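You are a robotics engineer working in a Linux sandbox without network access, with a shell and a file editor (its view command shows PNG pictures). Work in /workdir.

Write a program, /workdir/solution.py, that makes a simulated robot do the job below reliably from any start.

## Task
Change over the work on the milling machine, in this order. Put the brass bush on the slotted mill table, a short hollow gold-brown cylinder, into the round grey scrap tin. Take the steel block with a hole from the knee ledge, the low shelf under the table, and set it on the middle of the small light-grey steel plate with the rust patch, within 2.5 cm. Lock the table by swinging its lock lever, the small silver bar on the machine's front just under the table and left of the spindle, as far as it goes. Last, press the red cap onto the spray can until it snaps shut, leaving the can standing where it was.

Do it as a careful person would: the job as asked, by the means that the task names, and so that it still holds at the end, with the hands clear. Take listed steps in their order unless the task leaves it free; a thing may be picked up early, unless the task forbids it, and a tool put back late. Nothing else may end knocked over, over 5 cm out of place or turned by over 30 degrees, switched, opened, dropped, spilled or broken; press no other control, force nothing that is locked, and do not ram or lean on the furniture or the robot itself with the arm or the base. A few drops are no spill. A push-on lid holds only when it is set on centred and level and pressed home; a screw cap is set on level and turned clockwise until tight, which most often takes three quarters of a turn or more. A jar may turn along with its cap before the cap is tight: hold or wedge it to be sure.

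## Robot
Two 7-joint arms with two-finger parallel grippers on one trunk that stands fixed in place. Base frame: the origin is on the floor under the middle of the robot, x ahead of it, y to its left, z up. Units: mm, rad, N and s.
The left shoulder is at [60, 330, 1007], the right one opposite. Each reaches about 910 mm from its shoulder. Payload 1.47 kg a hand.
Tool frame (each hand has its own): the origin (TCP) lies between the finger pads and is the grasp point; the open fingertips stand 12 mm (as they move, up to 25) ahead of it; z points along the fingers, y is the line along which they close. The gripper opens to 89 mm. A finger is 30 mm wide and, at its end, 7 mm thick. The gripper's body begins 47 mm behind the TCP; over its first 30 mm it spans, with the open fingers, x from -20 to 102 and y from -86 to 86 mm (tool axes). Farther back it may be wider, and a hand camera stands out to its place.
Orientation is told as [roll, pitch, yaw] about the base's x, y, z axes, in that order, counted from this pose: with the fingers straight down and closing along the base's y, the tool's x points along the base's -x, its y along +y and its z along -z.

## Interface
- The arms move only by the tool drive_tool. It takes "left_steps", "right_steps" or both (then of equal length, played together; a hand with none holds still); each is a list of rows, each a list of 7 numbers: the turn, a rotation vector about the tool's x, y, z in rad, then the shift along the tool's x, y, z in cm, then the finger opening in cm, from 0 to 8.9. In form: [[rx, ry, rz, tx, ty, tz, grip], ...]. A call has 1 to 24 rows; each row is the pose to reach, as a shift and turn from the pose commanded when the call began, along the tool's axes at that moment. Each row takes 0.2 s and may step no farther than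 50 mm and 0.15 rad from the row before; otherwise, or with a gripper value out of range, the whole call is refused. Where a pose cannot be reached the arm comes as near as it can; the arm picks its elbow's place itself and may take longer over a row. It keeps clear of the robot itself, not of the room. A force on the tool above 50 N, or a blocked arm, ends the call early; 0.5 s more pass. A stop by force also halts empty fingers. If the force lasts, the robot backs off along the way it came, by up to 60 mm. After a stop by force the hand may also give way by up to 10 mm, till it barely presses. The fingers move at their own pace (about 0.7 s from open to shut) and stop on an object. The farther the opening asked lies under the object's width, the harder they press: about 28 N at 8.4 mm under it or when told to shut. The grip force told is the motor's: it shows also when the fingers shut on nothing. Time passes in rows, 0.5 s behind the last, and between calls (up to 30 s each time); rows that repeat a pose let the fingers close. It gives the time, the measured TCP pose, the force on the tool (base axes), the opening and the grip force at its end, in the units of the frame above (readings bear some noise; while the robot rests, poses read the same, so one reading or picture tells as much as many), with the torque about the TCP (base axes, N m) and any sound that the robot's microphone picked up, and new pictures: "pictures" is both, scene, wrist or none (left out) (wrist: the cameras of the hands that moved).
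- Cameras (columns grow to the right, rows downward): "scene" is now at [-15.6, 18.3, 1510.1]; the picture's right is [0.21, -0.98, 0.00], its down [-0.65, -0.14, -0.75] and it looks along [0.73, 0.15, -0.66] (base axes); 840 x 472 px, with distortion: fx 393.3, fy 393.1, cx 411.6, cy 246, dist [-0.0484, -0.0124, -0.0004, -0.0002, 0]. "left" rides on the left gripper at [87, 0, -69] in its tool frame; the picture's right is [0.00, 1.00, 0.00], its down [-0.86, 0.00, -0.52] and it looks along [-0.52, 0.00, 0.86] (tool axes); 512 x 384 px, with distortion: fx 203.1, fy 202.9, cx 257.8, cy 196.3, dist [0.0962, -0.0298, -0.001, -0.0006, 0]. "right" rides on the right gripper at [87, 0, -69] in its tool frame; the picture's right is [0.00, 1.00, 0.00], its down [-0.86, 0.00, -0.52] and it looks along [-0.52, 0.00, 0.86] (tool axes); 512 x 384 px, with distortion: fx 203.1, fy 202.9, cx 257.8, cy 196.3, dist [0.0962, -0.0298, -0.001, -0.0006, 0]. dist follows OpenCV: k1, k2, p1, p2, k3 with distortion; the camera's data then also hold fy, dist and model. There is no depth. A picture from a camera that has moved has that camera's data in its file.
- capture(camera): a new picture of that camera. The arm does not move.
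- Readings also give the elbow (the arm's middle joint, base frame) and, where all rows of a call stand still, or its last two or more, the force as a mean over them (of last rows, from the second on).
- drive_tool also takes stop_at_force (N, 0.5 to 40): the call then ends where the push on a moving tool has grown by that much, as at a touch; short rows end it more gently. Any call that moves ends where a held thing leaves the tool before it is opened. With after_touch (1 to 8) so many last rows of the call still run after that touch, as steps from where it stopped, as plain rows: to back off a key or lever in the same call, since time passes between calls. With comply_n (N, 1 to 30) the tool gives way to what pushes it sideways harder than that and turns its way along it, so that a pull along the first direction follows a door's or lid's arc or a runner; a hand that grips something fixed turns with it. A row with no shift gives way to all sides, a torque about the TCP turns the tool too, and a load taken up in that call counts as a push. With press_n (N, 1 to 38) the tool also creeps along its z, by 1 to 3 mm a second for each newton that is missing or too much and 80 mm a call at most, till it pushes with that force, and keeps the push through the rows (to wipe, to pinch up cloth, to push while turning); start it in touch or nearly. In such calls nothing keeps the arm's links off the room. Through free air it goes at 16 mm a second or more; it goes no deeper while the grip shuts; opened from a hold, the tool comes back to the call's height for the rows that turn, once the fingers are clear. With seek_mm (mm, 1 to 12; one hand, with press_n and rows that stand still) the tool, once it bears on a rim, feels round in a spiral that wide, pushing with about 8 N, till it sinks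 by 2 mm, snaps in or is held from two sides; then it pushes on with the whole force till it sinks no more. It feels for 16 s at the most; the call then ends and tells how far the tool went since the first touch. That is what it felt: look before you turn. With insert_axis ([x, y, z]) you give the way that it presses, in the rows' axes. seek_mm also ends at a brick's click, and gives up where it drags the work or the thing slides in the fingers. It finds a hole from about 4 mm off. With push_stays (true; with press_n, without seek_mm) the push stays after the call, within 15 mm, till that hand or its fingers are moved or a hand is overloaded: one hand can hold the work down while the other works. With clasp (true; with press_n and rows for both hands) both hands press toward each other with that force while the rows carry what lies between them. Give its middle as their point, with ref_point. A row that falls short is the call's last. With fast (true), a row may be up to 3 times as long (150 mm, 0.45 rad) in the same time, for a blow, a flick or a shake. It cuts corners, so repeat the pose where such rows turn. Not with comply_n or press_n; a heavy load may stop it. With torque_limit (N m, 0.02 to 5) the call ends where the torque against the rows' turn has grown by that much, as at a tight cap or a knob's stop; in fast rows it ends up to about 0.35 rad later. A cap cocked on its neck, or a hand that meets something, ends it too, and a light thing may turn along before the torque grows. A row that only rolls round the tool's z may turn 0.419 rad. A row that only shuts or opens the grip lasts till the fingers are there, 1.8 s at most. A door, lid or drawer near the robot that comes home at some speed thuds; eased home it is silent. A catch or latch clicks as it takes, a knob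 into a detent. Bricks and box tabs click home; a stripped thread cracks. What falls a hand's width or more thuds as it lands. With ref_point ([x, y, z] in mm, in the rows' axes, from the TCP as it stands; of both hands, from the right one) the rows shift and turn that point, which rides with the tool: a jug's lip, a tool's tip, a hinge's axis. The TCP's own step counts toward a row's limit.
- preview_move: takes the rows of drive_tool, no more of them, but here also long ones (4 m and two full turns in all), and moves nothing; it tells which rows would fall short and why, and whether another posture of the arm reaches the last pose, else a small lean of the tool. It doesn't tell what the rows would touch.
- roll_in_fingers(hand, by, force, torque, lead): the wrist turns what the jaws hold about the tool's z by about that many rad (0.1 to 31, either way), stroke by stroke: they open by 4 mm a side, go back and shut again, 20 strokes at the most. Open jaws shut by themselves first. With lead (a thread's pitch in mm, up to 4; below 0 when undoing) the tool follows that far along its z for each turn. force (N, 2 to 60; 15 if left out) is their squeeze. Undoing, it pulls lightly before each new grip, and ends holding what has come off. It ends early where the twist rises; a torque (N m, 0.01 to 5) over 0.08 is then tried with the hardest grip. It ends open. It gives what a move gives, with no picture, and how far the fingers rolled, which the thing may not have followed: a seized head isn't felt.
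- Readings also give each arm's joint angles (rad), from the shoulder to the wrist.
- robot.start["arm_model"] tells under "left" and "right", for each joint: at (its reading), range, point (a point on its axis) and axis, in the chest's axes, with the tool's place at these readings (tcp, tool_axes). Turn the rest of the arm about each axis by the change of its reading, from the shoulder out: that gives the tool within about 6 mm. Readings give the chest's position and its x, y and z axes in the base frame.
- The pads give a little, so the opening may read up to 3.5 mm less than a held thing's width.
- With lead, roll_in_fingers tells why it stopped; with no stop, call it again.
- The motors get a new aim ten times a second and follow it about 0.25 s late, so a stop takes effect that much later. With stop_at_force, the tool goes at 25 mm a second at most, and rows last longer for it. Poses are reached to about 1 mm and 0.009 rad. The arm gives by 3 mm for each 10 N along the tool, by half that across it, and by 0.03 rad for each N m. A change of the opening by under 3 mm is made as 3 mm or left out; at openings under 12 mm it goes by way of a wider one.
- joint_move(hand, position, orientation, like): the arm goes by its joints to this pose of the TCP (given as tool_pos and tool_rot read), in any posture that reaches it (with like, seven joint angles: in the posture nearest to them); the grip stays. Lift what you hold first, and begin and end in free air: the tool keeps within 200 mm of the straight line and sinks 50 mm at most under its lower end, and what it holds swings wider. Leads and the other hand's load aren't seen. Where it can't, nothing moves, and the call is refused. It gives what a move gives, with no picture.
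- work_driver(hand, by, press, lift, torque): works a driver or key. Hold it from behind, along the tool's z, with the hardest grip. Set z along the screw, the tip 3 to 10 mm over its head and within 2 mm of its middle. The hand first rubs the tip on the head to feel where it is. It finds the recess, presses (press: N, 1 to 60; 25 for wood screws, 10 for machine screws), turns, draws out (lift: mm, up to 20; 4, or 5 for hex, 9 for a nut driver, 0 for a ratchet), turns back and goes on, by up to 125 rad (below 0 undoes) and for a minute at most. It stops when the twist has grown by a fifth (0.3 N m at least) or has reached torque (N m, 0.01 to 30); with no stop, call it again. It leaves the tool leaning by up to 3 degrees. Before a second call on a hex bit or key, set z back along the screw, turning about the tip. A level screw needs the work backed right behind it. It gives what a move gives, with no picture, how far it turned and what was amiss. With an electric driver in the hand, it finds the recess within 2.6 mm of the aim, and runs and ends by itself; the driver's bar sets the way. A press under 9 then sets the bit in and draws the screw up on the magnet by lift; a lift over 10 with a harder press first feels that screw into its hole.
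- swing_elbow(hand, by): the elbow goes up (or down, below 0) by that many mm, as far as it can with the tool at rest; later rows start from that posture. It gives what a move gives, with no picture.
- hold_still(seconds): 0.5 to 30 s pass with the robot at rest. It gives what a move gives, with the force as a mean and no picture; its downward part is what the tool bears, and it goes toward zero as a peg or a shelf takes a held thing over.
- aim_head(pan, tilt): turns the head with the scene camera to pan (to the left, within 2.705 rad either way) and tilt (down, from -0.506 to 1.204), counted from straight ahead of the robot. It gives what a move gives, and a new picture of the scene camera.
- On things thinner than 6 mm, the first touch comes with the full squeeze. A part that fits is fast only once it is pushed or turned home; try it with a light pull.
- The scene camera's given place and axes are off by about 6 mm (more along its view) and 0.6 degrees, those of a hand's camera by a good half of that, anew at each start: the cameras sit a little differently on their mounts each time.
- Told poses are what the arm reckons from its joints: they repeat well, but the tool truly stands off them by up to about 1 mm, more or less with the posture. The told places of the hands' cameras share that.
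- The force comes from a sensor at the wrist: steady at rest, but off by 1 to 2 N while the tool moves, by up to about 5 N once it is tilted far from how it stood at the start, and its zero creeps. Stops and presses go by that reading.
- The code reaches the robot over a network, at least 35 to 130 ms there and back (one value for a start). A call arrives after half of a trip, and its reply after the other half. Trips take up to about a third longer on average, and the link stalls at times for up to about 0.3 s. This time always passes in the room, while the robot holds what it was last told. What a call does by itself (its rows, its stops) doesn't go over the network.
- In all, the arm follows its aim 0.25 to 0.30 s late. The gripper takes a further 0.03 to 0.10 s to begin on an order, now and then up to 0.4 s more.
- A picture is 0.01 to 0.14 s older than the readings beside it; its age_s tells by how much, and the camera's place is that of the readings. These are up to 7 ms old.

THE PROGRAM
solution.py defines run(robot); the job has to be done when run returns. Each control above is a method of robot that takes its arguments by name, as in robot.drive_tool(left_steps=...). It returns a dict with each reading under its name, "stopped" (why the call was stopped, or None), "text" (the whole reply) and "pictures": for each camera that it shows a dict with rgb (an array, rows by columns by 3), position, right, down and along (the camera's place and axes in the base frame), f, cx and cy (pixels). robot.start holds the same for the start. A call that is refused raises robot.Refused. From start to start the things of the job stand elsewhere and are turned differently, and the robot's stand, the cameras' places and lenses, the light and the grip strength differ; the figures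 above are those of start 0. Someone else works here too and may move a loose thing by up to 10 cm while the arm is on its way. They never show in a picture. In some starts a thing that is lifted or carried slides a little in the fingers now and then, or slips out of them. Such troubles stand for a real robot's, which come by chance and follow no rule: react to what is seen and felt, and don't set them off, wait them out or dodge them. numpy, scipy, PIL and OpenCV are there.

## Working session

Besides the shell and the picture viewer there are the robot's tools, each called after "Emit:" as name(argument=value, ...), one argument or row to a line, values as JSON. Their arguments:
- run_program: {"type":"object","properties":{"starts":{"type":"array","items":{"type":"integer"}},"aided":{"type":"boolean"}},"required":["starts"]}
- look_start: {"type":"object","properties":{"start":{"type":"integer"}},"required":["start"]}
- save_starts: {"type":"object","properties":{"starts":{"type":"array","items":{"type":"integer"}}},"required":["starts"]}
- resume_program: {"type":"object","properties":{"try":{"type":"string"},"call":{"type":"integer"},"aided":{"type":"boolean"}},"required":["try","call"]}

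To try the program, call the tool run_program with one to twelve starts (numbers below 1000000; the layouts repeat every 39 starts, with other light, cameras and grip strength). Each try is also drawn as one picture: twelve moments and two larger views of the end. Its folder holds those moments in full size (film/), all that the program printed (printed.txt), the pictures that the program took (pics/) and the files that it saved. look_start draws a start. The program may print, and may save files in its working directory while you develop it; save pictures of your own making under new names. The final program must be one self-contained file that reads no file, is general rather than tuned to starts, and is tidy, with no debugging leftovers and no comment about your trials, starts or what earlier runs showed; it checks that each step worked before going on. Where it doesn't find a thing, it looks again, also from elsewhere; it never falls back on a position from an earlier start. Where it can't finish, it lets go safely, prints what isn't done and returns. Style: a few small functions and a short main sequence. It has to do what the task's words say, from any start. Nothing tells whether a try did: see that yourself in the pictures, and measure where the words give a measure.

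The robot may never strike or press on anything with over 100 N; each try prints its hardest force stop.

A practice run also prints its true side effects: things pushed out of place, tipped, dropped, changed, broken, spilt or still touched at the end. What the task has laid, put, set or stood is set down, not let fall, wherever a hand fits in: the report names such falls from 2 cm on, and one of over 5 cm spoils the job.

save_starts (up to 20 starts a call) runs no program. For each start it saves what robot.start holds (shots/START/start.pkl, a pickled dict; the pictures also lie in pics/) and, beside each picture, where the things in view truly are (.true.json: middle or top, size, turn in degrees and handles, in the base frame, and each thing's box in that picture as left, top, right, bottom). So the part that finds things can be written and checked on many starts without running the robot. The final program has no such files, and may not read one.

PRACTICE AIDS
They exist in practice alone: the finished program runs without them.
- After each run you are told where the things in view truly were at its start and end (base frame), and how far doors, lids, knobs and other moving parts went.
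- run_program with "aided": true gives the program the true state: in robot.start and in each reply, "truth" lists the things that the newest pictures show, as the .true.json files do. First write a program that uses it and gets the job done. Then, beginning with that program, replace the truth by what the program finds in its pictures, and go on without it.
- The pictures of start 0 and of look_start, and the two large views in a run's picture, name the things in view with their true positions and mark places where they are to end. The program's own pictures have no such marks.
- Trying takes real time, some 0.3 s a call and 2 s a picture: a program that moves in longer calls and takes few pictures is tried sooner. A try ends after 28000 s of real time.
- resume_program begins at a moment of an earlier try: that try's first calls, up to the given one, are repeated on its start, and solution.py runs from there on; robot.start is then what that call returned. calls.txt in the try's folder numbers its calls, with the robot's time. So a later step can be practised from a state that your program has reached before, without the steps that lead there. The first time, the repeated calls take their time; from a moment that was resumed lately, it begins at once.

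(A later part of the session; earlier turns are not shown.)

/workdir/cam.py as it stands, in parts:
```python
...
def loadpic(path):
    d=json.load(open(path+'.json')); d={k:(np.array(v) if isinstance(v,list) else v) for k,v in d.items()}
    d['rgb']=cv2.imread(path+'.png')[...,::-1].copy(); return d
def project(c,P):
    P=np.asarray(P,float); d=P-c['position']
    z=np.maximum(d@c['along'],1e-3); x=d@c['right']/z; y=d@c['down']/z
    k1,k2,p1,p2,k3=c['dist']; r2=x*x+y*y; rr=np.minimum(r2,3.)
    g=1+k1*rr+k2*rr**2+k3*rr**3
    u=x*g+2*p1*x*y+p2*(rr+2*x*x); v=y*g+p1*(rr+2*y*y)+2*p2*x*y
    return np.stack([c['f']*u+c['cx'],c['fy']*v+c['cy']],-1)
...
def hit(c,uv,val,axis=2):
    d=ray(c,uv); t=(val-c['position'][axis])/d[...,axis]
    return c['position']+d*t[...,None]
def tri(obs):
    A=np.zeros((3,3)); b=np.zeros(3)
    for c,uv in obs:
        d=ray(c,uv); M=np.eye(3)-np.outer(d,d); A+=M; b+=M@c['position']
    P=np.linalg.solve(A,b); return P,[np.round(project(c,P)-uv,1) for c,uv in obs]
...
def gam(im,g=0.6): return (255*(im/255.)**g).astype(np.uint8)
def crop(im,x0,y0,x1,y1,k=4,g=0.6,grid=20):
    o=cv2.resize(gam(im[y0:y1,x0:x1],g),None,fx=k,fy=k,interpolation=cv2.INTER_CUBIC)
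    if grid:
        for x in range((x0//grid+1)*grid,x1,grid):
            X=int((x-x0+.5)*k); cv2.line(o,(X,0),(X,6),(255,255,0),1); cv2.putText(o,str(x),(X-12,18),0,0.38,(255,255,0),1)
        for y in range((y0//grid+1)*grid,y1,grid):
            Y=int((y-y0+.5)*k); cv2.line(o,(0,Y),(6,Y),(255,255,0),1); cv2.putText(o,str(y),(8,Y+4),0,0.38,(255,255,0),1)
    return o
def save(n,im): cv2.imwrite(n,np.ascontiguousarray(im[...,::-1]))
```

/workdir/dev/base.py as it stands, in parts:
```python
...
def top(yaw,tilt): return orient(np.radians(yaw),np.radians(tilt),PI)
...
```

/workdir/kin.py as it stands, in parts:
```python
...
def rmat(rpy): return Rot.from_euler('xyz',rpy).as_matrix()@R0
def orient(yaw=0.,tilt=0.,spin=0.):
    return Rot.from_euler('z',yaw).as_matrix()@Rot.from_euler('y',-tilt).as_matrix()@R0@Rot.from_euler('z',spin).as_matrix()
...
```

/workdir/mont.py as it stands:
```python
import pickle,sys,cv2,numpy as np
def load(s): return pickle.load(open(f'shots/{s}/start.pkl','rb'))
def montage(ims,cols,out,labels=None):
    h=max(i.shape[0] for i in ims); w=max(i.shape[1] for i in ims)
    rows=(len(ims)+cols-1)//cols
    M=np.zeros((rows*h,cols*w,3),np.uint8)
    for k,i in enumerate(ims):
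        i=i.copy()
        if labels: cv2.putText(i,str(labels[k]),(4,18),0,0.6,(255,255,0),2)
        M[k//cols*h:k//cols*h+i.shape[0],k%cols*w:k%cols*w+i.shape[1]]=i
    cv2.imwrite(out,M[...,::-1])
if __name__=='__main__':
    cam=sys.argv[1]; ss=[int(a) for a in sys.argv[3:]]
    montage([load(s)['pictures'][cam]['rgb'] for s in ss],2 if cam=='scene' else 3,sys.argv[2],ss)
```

View /workdir/v/a.png

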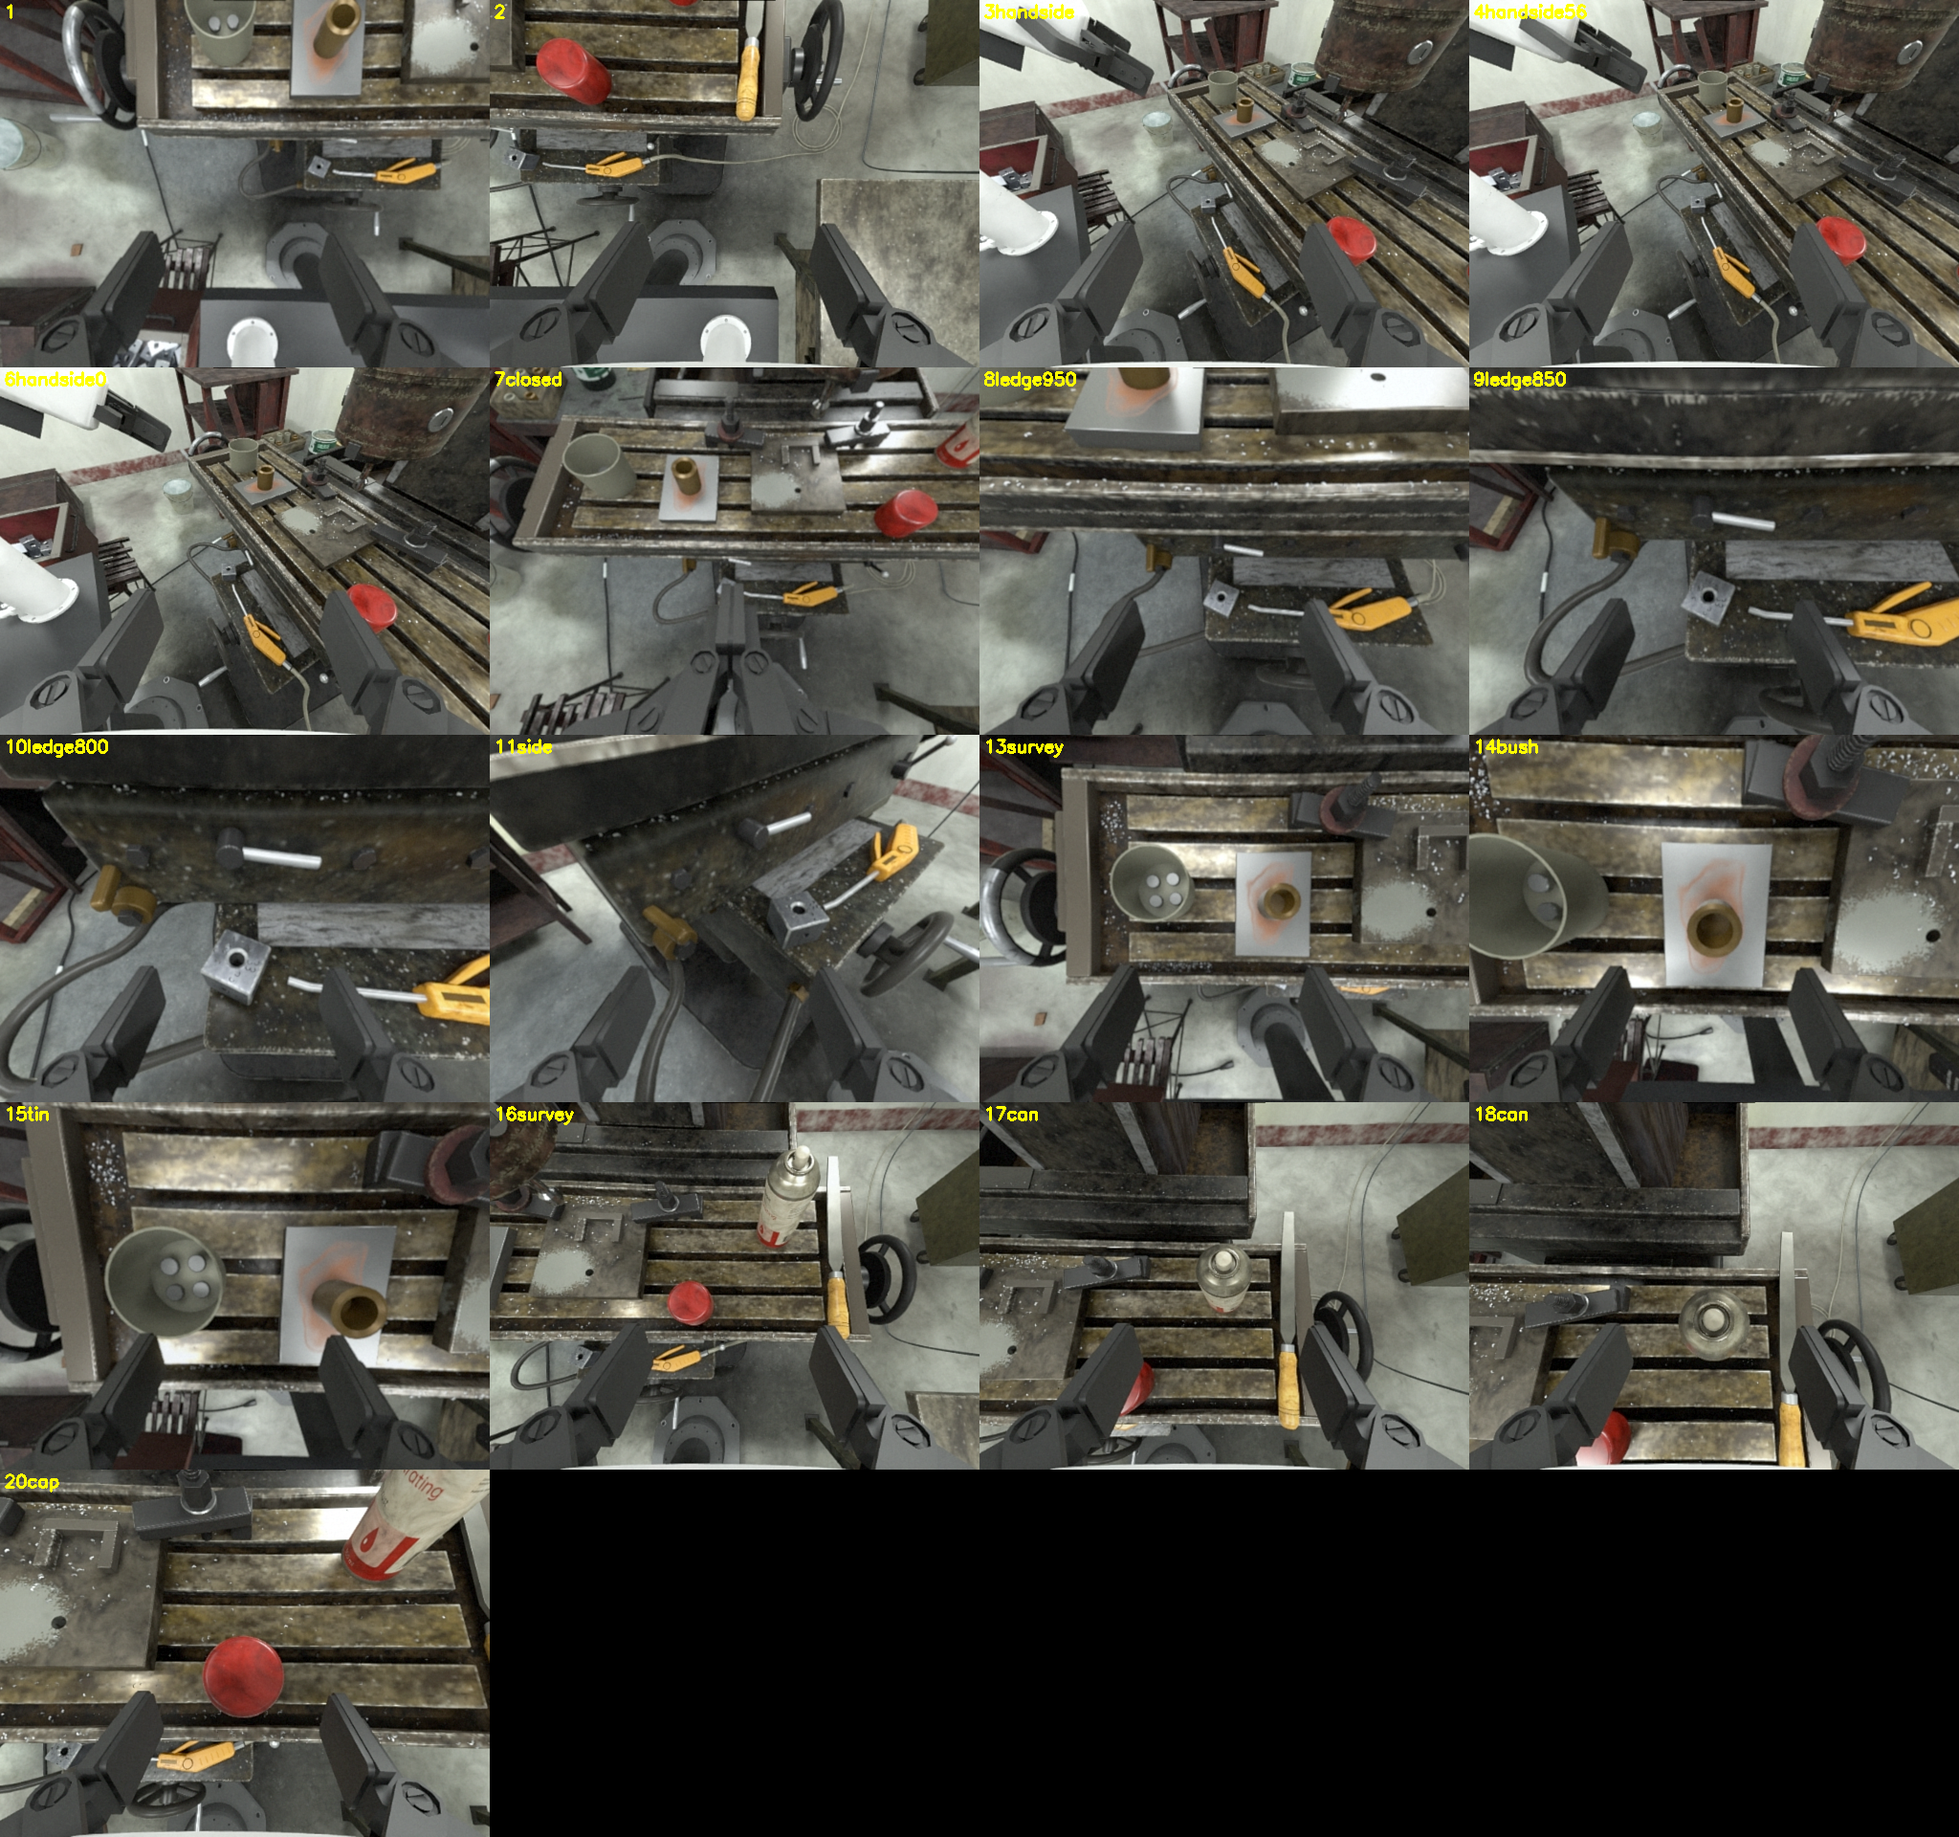

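View /workdir/v/b.png

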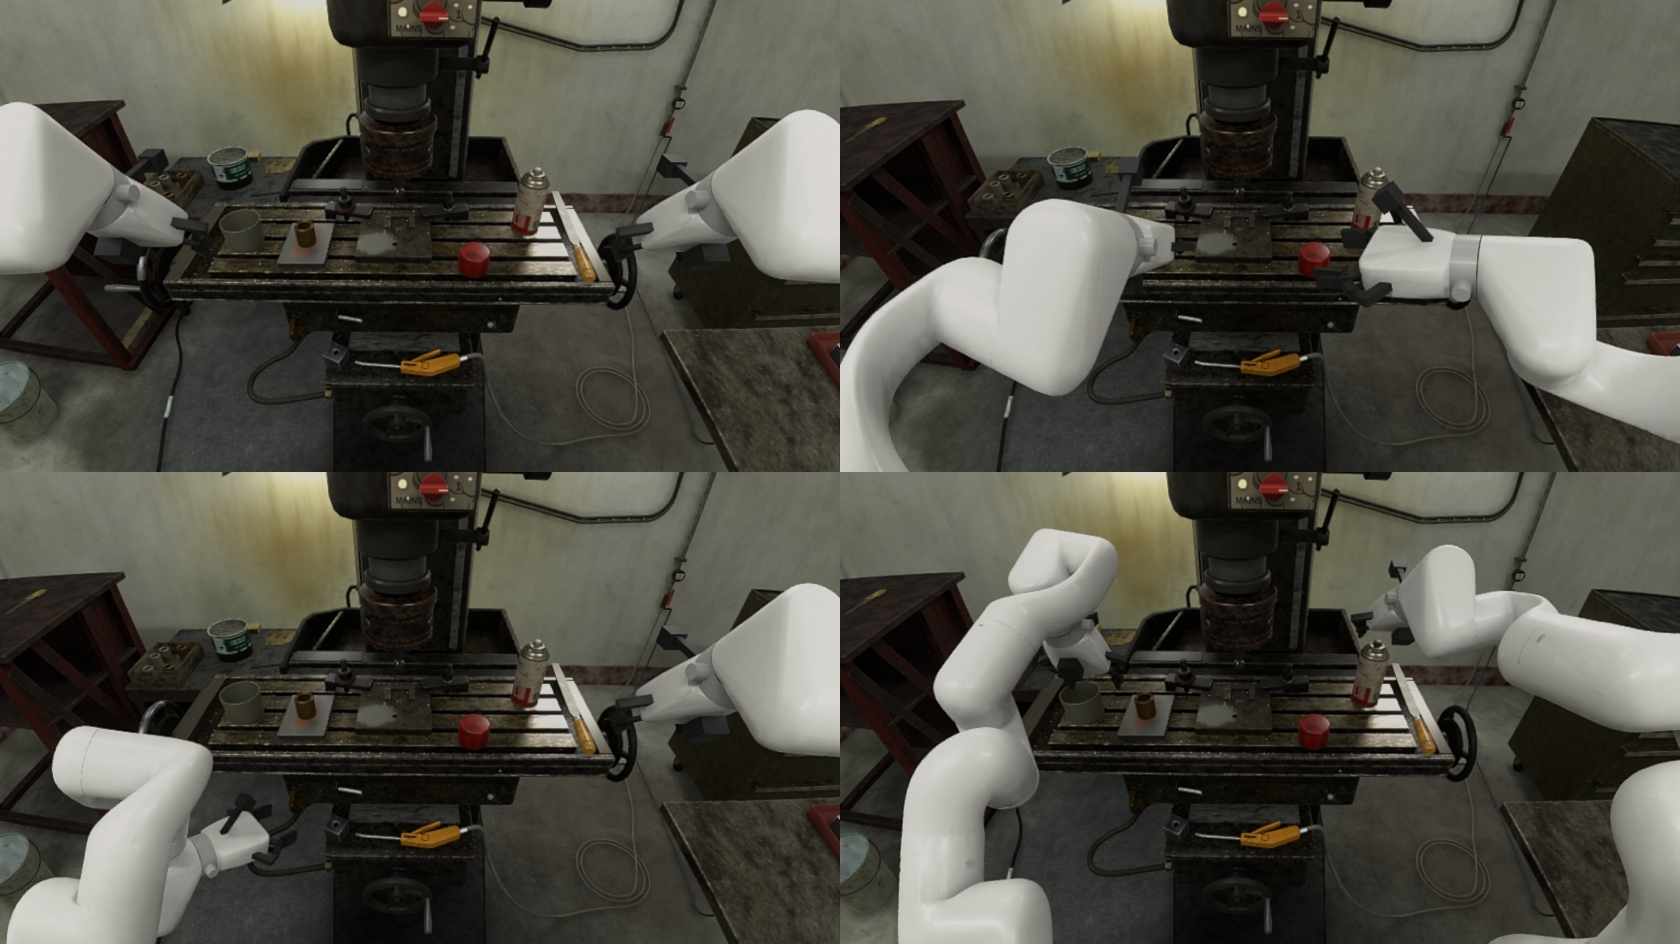

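```bash
cd /workdir; python3 - <<'E'
import pickle
from cam import *
from kin import *
L=pickle.load(open('runs/004_start0/log.pkl','rb'))
a=crop(L[10]['pic']['rgb'],190,50,410,210,4); b=crop(L[11]['pic']['rgb'],210,30,430,190,4)
c=crop(loadpic('runs/003_start0/pics/037_right')['rgb'],180,40,400,200,4)
d=crop(L[18]['pic']['rgb'],200,190,310,270,8)
save('v/a.png',np.vstack([np.hstack([a,b]),np.hstack([c,d])]))
np.set_printoptions(precision=1,suppress=True)
for i in (9,10,11):
    print(i,project(L[i]['pic'],[[570,175,815],[561,130,815],[509,170,764]]).tolist())
print(project(L[18]['pic'],[[745,-270,1101],[745,-270,1075]]))
E
```

```text
9 [[245.51561793949227, 152.00785238993956], [298.22049634129905, 160.46627270488503], [252.27901607735748, 235.119480713457]]
10 [[243.04803352212153, 121.7624082124344], [307.70231988816454, 130.178849877878], [250.23112872069728, 229.8855367316745]]
11 [[278.0861432281528, 104.2416792619048], [318.39770102668933, 89.96539303274751], [323.8742925758925, 178.82522448131766]]
[[258.8 229.6]
 [258.6 232.1]]
```

View /workdir/v/a.png

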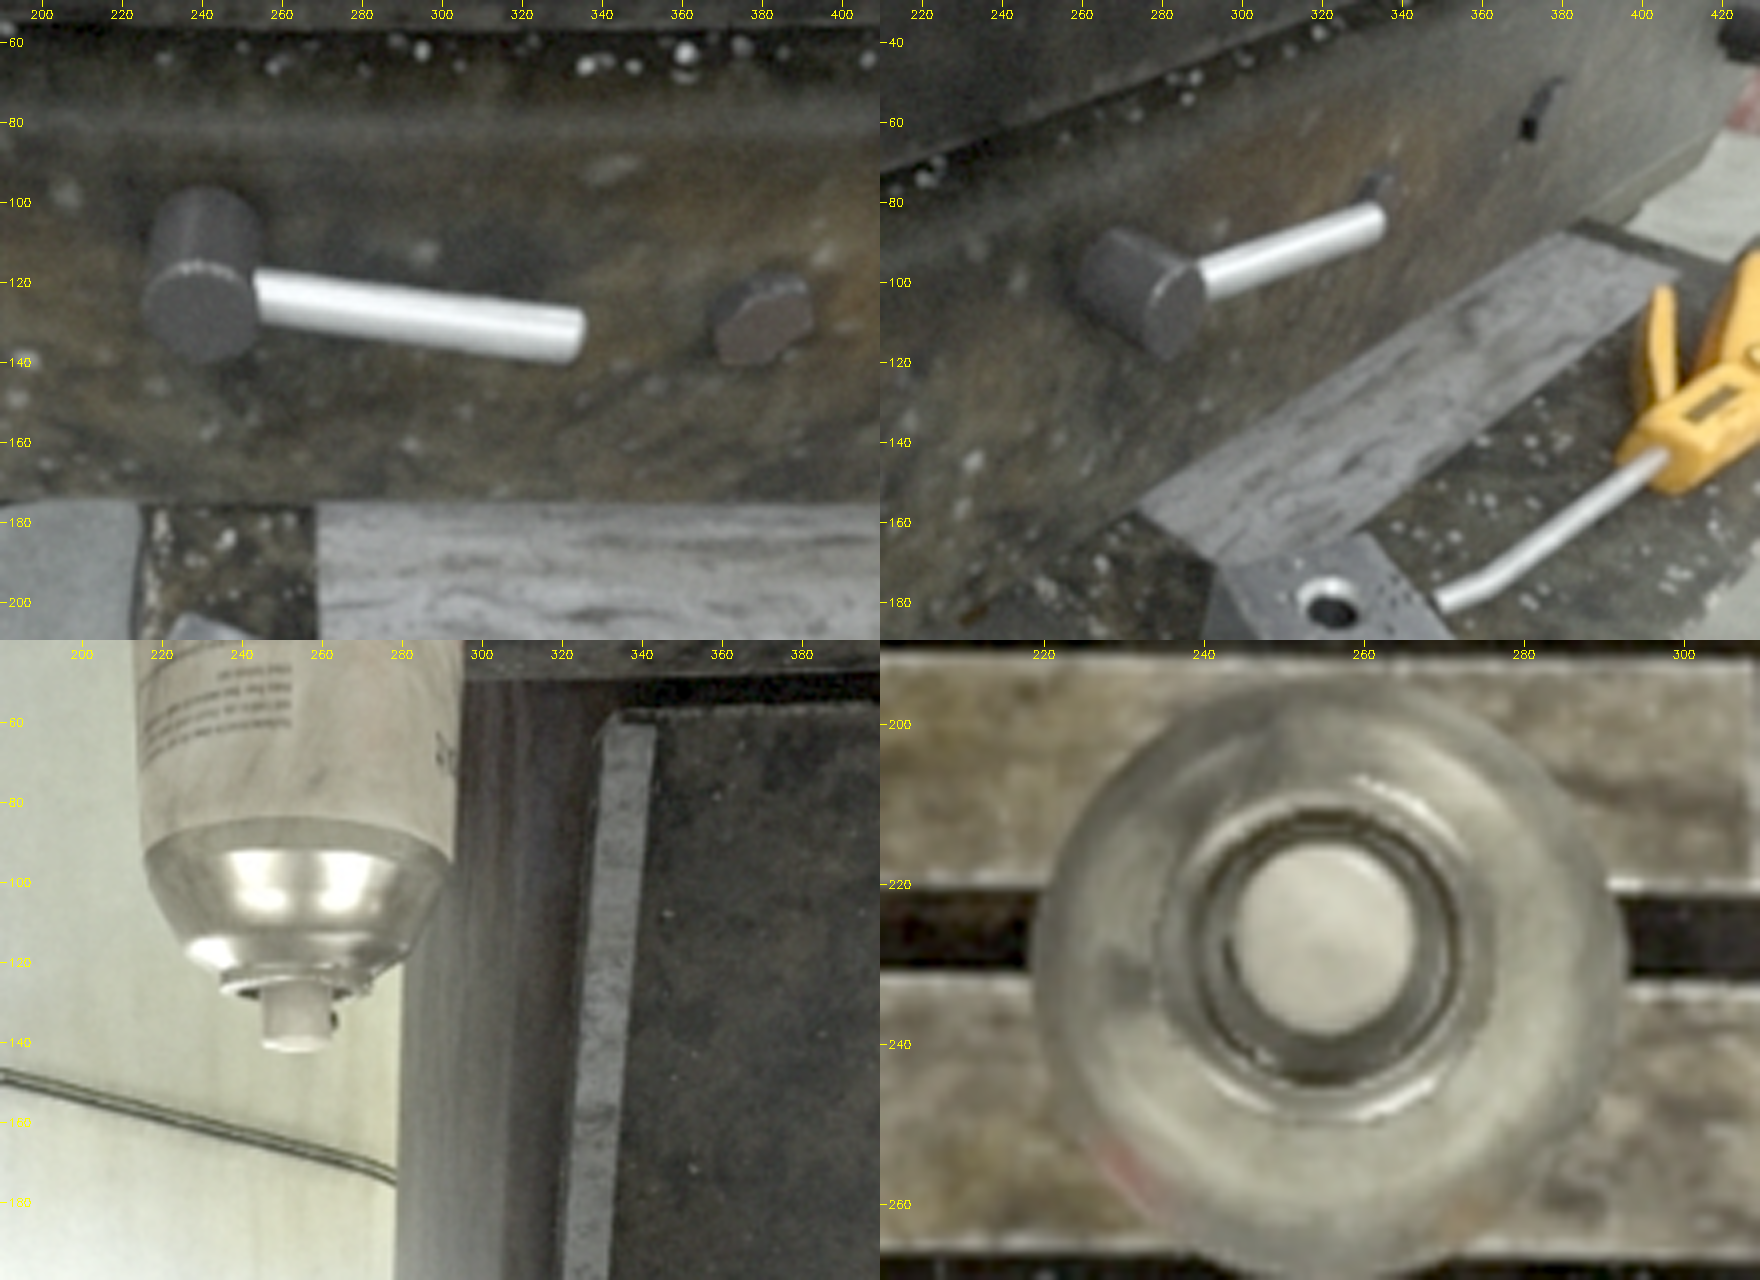

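```bash
cd /workdir; python3 - <<'E'
import pickle
from cam import *
from kin import *
L=pickle.load(open('runs/004_start0/log.pkl','rb'))
np.set_printoptions(precision=1,suppress=True)
a,b=L[10]['pic'],L[11]['pic']
print('tip',tri([(a,(333,133.5)),(b,(333,85))]))
print('root',tri([(a,(253,123)),(b,(290,100))]))
print('hubfront',tri([(a,(239.5,127.5)),(b,(284,107))]))
print('hub base',hit(a,(242,96),825,2), 'bolt',hit(a,(380,131),815,2))
print('saddle low',hit(a,(280,174.5),588,0),hit(b,(320,121),588,0),hit(a,(280,174.5),580,0),hit(b,(320,121),580,0))
print('table low',hit(a,(280,57),549,0),hit(a,(280,57),543,0))
c=loadpic('runs/003_start0/pics/037_right')
for uv in [(216,95),(293,97),(226,117),(282,119),(235,124),(272,126),(245,141),(262,141),(245,128)]: print(uv,hit(c,uv,745,0))
c=L[18]['pic']
for uv,z in [((244.3,226.5),1101),((266.2,226.5),1101),((255,214.5),1101),((255,238.6),1101),((237,228),1090),((274,228),1090),((218.5,231),1062),((293,231),1062)]: print(uv,hit(c,uv,z))
# fingers
ims=[]
for s in range(8):
    st=pickle.load(open(f'shots/{s}/start.pkl','rb')); c=st['pictures']['left']; p=np.array(st['left_tool_pos']); R=rmat(st['left_tool_rot'])
    im=cv2.resize(gam(c['rgb'][220:384,40:480]),None,fx=2,fy=2,interpolation=cv2.INTER_CUBIC)
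    for sg in(1,-1):
        for x,y,z in [(15,44.5,12),(-15,44.5,12),(15,51.5,12),(15,44.5,-27),(-15,44.5,-27),(15,51.5,-27)]:
            u=(project(c,p+R@[x,sg*y,z])-[40,220]+.5)*2; cv2.circle(im,(int(u[0]),int(u[1])),2,(255,0,0),-1)
    ims.append(im)
from mont import montage
montage(ims[:6],2,'v/a.png')
E
```

```text
tip (array([556.5, 113.9, 815.6]), [array([-0. ,  0.1]), array([ 0. , -0.1])])
root (array([563.3, 167.8, 818.8]), [array([-0. ,  0.4]), array([-0.1, -0.3])])
hubfront (array([561.4, 177. , 816.8]), [array([-0. ,  0.1]), array([-0. , -0.1])])
hub base [584.5 175.7 825. ] bolt [559.   82.2 815. ]
saddle low [588.  139.5 735.1] [588.   61.2 741.8] [580.  140.9 744.7] [580.   76.  751.8]
table low [549.  154.8 863.8] [543.  155.4 866.3]
(216, 95) [ 745.  -304.6 1058.8]
(293, 97) [ 745.  -238.6 1060.1]
(226, 117) [ 745.  -296.8 1076.1]
(282, 119) [ 745.  -247.5 1077.6]
(235, 124) [ 745.  -289.  1081.8]
(272, 126) [ 745.  -256.2 1083.4]
(245, 141) [ 745.  -280.4 1096.2]
(262, 141) [ 745.  -265.  1096.1]
(245, 128) [ 745.  -280.2 1085.1]
(244.3, 226.5) [ 747.3 -259.5 1101. ]
(266.2, 226.5) [ 747.2 -275.4 1101. ]
(255, 214.5) [ 756.  -267.2 1101. ]
(255, 238.6) [ 738.7 -267.3 1101. ]
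(237, 228) [ 747.2 -253.1 1090. ]
(274, 228) [ 747.1 -281.9 1090. ]
(218.5, 231) [ 747.1 -233.7 1062. ]
(293, 231) [ 746.9 -301.4 1062. ]
```

View /workdir/v/a.png

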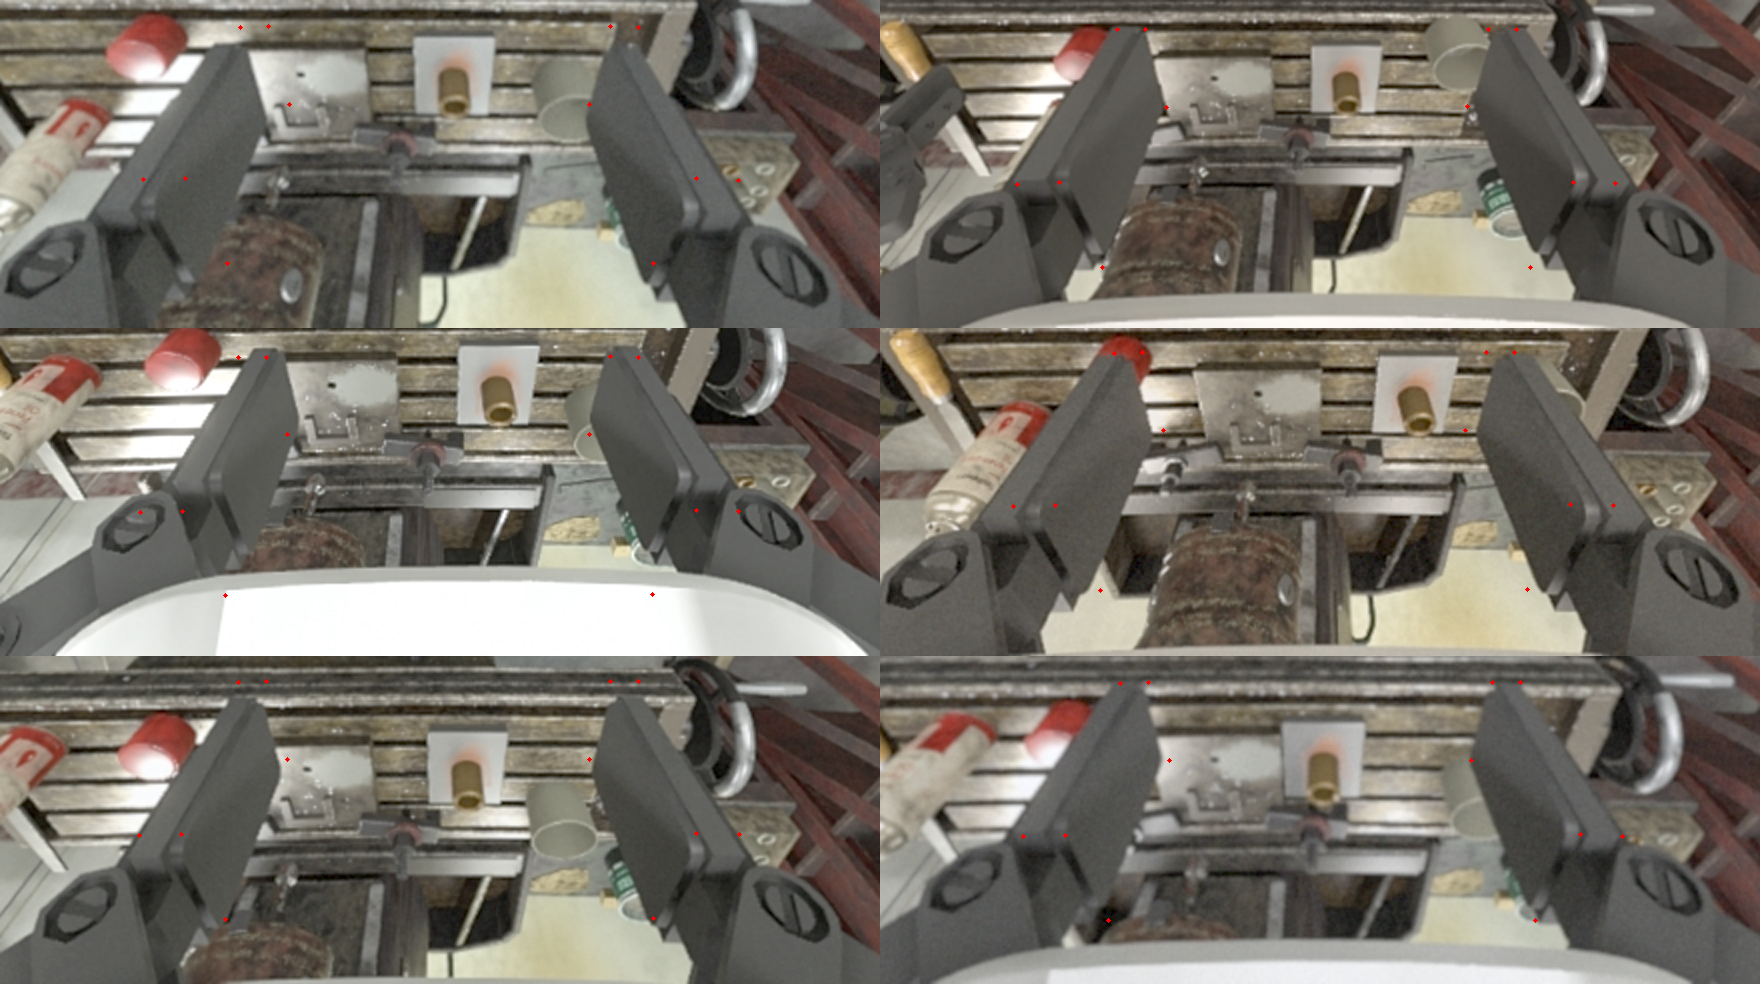

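```bash
cd /workdir; mkdir -p src; cat > src/a_head.py <<'E'
"""Change over the work on the milling machine: bush into the tin, block onto the plate, lock the table, cap the can.

Places are in the machine's frame, which is found in the first pictures: origin on the floor under the spindle,
x into the machine, y to its left, z up, in mm. A thing's place is (x, y, height of its top, turn).
"""
import itertools
import math

import cv2
import numpy as np
from scipy.spatial.transform import Rotation

UP = np.array([0.0, 0.0, 1.0])
TOOL_AT_ZERO = np.diag([-1.0, 1.0, -1.0])
OPEN = 89.0

# The machine's build.
TABLE_Z, LEDGE_Z = 940.0, 728.0
LEVER_PIVOT = np.array([-155.0, 145.0, 815.0])
LEVER_TRAVEL = math.radians(70)

# What the arms keep clear of, as boxes with rounded corners: x from, to, y from, to, z from, to, radius.
MACHINE = [
    (-177, 120, -445, 490, 882, 940, 0),        # table
    (-130, 80, -530, -460, 770, 985, 0),        # handwheels
    (-130, 80, 505, 600, 770, 985, 0),
    (-140, 120, -275, 266, 740, 882, 0),        # saddle
    (-195, -140, -212, -192, 790, 845, 0),      # saddle lock lever
    (-277, 120, -168, 164, 0, 728, 0),          # knee
    (-390, -277, -90, 90, 0, 690, 0),           # its handwheel
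    (-260, -195, -140, 0, 728, 762, 0),         # air gun
    (-110, 60, -72, 95, 940, 965, 0),           # fixture, its clamps and studs
    (-10, 45, -160, 165, 940, 995, 0),
    (15, 15, 124, 124, 940, 1045, 12),
    (15, 15, -112, -112, 940, 1045, 12),
    (0, 0, 0, 0, 1025, 1090, 18),               # cutter and spindle
    (0, 0, 0, 0, 1085, 1400, 78),
    (-174, 400, -120, 100, 1380, 2100, 0),      # head
    (190, 500, -120, 120, 0, 2100, 0),          # column
    (-100, -15, -160, -70, 1310, 1400, 0),      # quill lock lever
    (25, 25, -240, -120, 1403, 1477, 37),       # feed lever
    (-70, 25, -340, -260, 1440, 1560, 10),
    (-290, -70, -510, -330, 1520, 1750, 10),
    (-105, -105, 175, 175, 1405, 1650, 80),     # lamp
    (-1600, -235, -1400, -520, 0, 1000, 0),     # bench and what stands on it
]
# The robot's own platform, mast and shoulders, in the base frame.
TRUNK = [
    (-150, 175, -440, 440, 0, 745, 0),
    (-60, -60, 0, 0, 0, 1650, 70),
    (60, 60, 330, 330, 0, 1085, 80),
    (60, 60, -330, -330, 0, 1085, 80),
]


class Failed(Exception):
    """A step, or one attempt at it, did not work."""

E
cat > src/b_geom.py <<'E'

# ---------------------------------------------------------------- geometry

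def about_z(angle):
    return Rotation.from_rotvec(UP * angle).as_matrix()


def wrap(angle, period):
    return (angle + period / 2) % period - period / 2


def aim(heading, tilt):
    """Tool axes with the fingers leaning forward by tilt along heading, and the camera on top."""
    return Rotation.from_euler("ZYZ", [heading, math.pi - tilt, math.pi]).as_matrix() @ np.diag([1.0, 1.0, 1.0])


def tips_ahead(opening):
    """How far the fingertips, which swing on links, stand ahead of the TCP."""
    return math.sqrt(55 ** 2 - (opening / 2 - 9) ** 2) - 30


def hand_balls(opening):
    """Balls (x, y, z, radius) in the tool frame that cover the hand; the fingers count as thin."""
    half, tip = opening / 2, tips_ahead(opening)
    balls = [(92, 0, -78, 27), (60, 0, -105, 14), (0, 0, -140, 44), (0, 0, -190, 46), (0, 0, -245, 54)]
    for side in (1, -1):
        balls += [(x, side * (half + 4), tip - back, 0) for x in (-9, 9) for back in (6, 32)]
        balls += [(0, side * (half + 24), tip - 62, 18), (0, side * (half / 2 + 46), -65, 18),
                  (0, side * 22, -68, 22), (0, side * 14, -100, 36)]
    return np.array(balls, float)


def room_to(boxes, centres, radii):
    """The smallest gap between boxes and each set of balls."""
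    boxes = np.array(boxes, float)
    at = centres[:, :, None, :]
    out = np.maximum(np.maximum(boxes[:, 0:6:2] - at, at - boxes[:, 1:6:2]), 0)
    level = np.maximum(np.hypot(out[..., 0], out[..., 1]) - boxes[:, 6], 0)
    gap = np.hypot(level, out[..., 2])
    return (np.where(gap > 0, gap, -5).min(2) - radii).min(1)


class Arm:
    """Kinematics of one arm in the machine's frame, for many postures at once."""

    def __init__(self, start, name, frame):
        model, chest = start["arm_model"][name], np.array(start["chest position"])
        self.frame = frame
        self.rest = np.array(model["at"])
        self.points = frame.point(np.array(model["point"]) + chest)
        self.axes = np.array(model["axis"]) @ frame.axes
        self.tcp = frame.point(np.array(model["tcp"]) + chest)
        self.tool = frame.axes.T @ np.array(model["tool_axes"]).T
        self.low, self.high = np.array(model["range"]).T
        self.low[3] = 0.42  # the elbow is straight here
        self.shoulder = self.points[0]

    def forward(self, joints):
        turn, shift = np.tile(np.eye(3), (len(joints), 1, 1)), np.zeros((len(joints), 3))
        points, axes = [], []
        for point, axis, angle in zip(self.points, self.axes, (joints - self.rest).T):
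            points.append(turn @ point + shift)
            axes.append(turn @ axis)
            turn = turn @ Rotation.from_rotvec(np.outer(angle, axis)).as_matrix()
            shift = points[-1] - turn @ point
        return turn @ self.tcp + shift, turn @ self.tool, np.stack(points, 1), np.stack(axes, 1)

    def inverse(self, joints, places, turns, rounds):
        """Least-motion steps toward the poses, as the robot takes them; also the miss in mm."""
        for left in range(rounds, -1, -1):
            tcp, tool, points, axes = self.forward(joints)
            miss = np.hstack([(places - tcp) / 300, Rotation.from_matrix(turns @ tool.transpose(0, 2, 1)).as_rotvec()])
            if not left:
                return joints, 300 * np.linalg.norm(miss, axis=1)
            slope = np.concatenate([np.cross(axes, tcp[:, None] - points) / 300, axes], 2)
            pull = np.linalg.solve(slope.transpose(0, 2, 1) @ slope + 1e-3 * np.eye(6), miss[..., None])
            step = (slope @ pull)[..., 0]
            joints = np.clip(joints + step / np.maximum(1, abs(step).max(1, keepdims=True) / 0.3), self.low, self.high)

    def elbow_up(self, places, turns, lean):
        """Postures for the poses with the elbow up, leaning sideways by about lean."""
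        wrist = places - 247 * turns[:, :, 2] - self.shoulder
        joints = np.tile([0, -0.2, 0, 1.9, 0, 0.8, 0.0], (len(places), 1))
        joints[:, 0] = (np.arctan2(wrist[:, 1], wrist[:, 0]) + self.frame.yaw + lean) * self.axes[0, 2]
        joints[:, 2] = -lean * self.axes[0, 2]
        return self.inverse(joints, places, turns, 25)[0]

    def room(self, joints, opening, boxes):
        """The smallest gap between each posture and the boxes or the robot's trunk."""
        tcp, tool, points, _ = self.forward(joints)
        balls = hand_balls(opening)
        hand = np.concatenate([tcp[:, None] + balls[:, :3] @ tool.transpose(0, 2, 1), points[:, 5:6]], 1)
        radii = np.append(balls[:, 3], 62)
        links = np.stack([points[:, 3] + share * (points[:, 5] - points[:, 3]) for share in (0, 0.3, 0.65)], 1)
        return np.min([room_to(boxes, hand, radii), room_to(boxes, links, 72),
                       room_to(TRUNK, self.frame.to_base(hand), radii),
                       room_to(TRUNK[:2], self.frame.to_base(links), 72)], 0)

    def trace(self, joints, routes, boxes):
        """Follow routes of (place, axes, opening); gives the least room (mm) and joint slack (rad) on each."""
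        room, slack = np.full(len(joints), np.inf), np.full(len(joints), np.inf)
        for leg in zip(*routes):
            places, turns, openings = (np.array(part) for part in zip(*leg))
            tcp, tool, _, _ = self.forward(joints)
            swing = Rotation.from_matrix(turns @ tool.transpose(0, 2, 1)).as_rotvec()
            count = 1 + int(max(np.linalg.norm(places - tcp, axis=1).max() / 40, abs(swing).max() / 0.2))
            for share in np.arange(1, count + 1) / count:
                joints, miss = self.inverse(joints, tcp + share * (places - tcp),
                                            Rotation.from_rotvec(share * swing).as_matrix() @ tool, 3)
                room = np.minimum(room, self.room(joints, openings[0], boxes))
                free = np.minimum(joints - self.low, self.high - joints).min(1)
                slack = np.minimum(slack, np.where(miss < 2, free, -1))
        return room, slack


class Frame:
    """Where the machine stands in the base frame."""

    def __init__(self, x=0.0, y=0.0, yaw=0.0):
        self.origin, self.yaw, self.axes = np.array([x, y, 0.0]), yaw, about_z(yaw)

    def point(self, in_base):
        return (in_base - self.origin) @ self.axes

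    def to_base(self, point):
        return point @ self.axes.T + self.origin

E
python3 - <<'E'
import numpy as np
from kin import *
for o in ([.3,np.pi-.5,np.pi],[.3,np.pi-.5,0]):
    print(np.round(Rot.from_euler("ZYZ",o).as_matrix()-orient(.3,.5,np.pi),3))
E
```

```text
[[-0.  0.  0.]
 [-0.  0.  0.]
 [ 0. -0.  0.]]
[[-1.677 -0.591  0.   ]
 [-0.519  1.911  0.   ]
 [-0.959 -0.     0.   ]]
```

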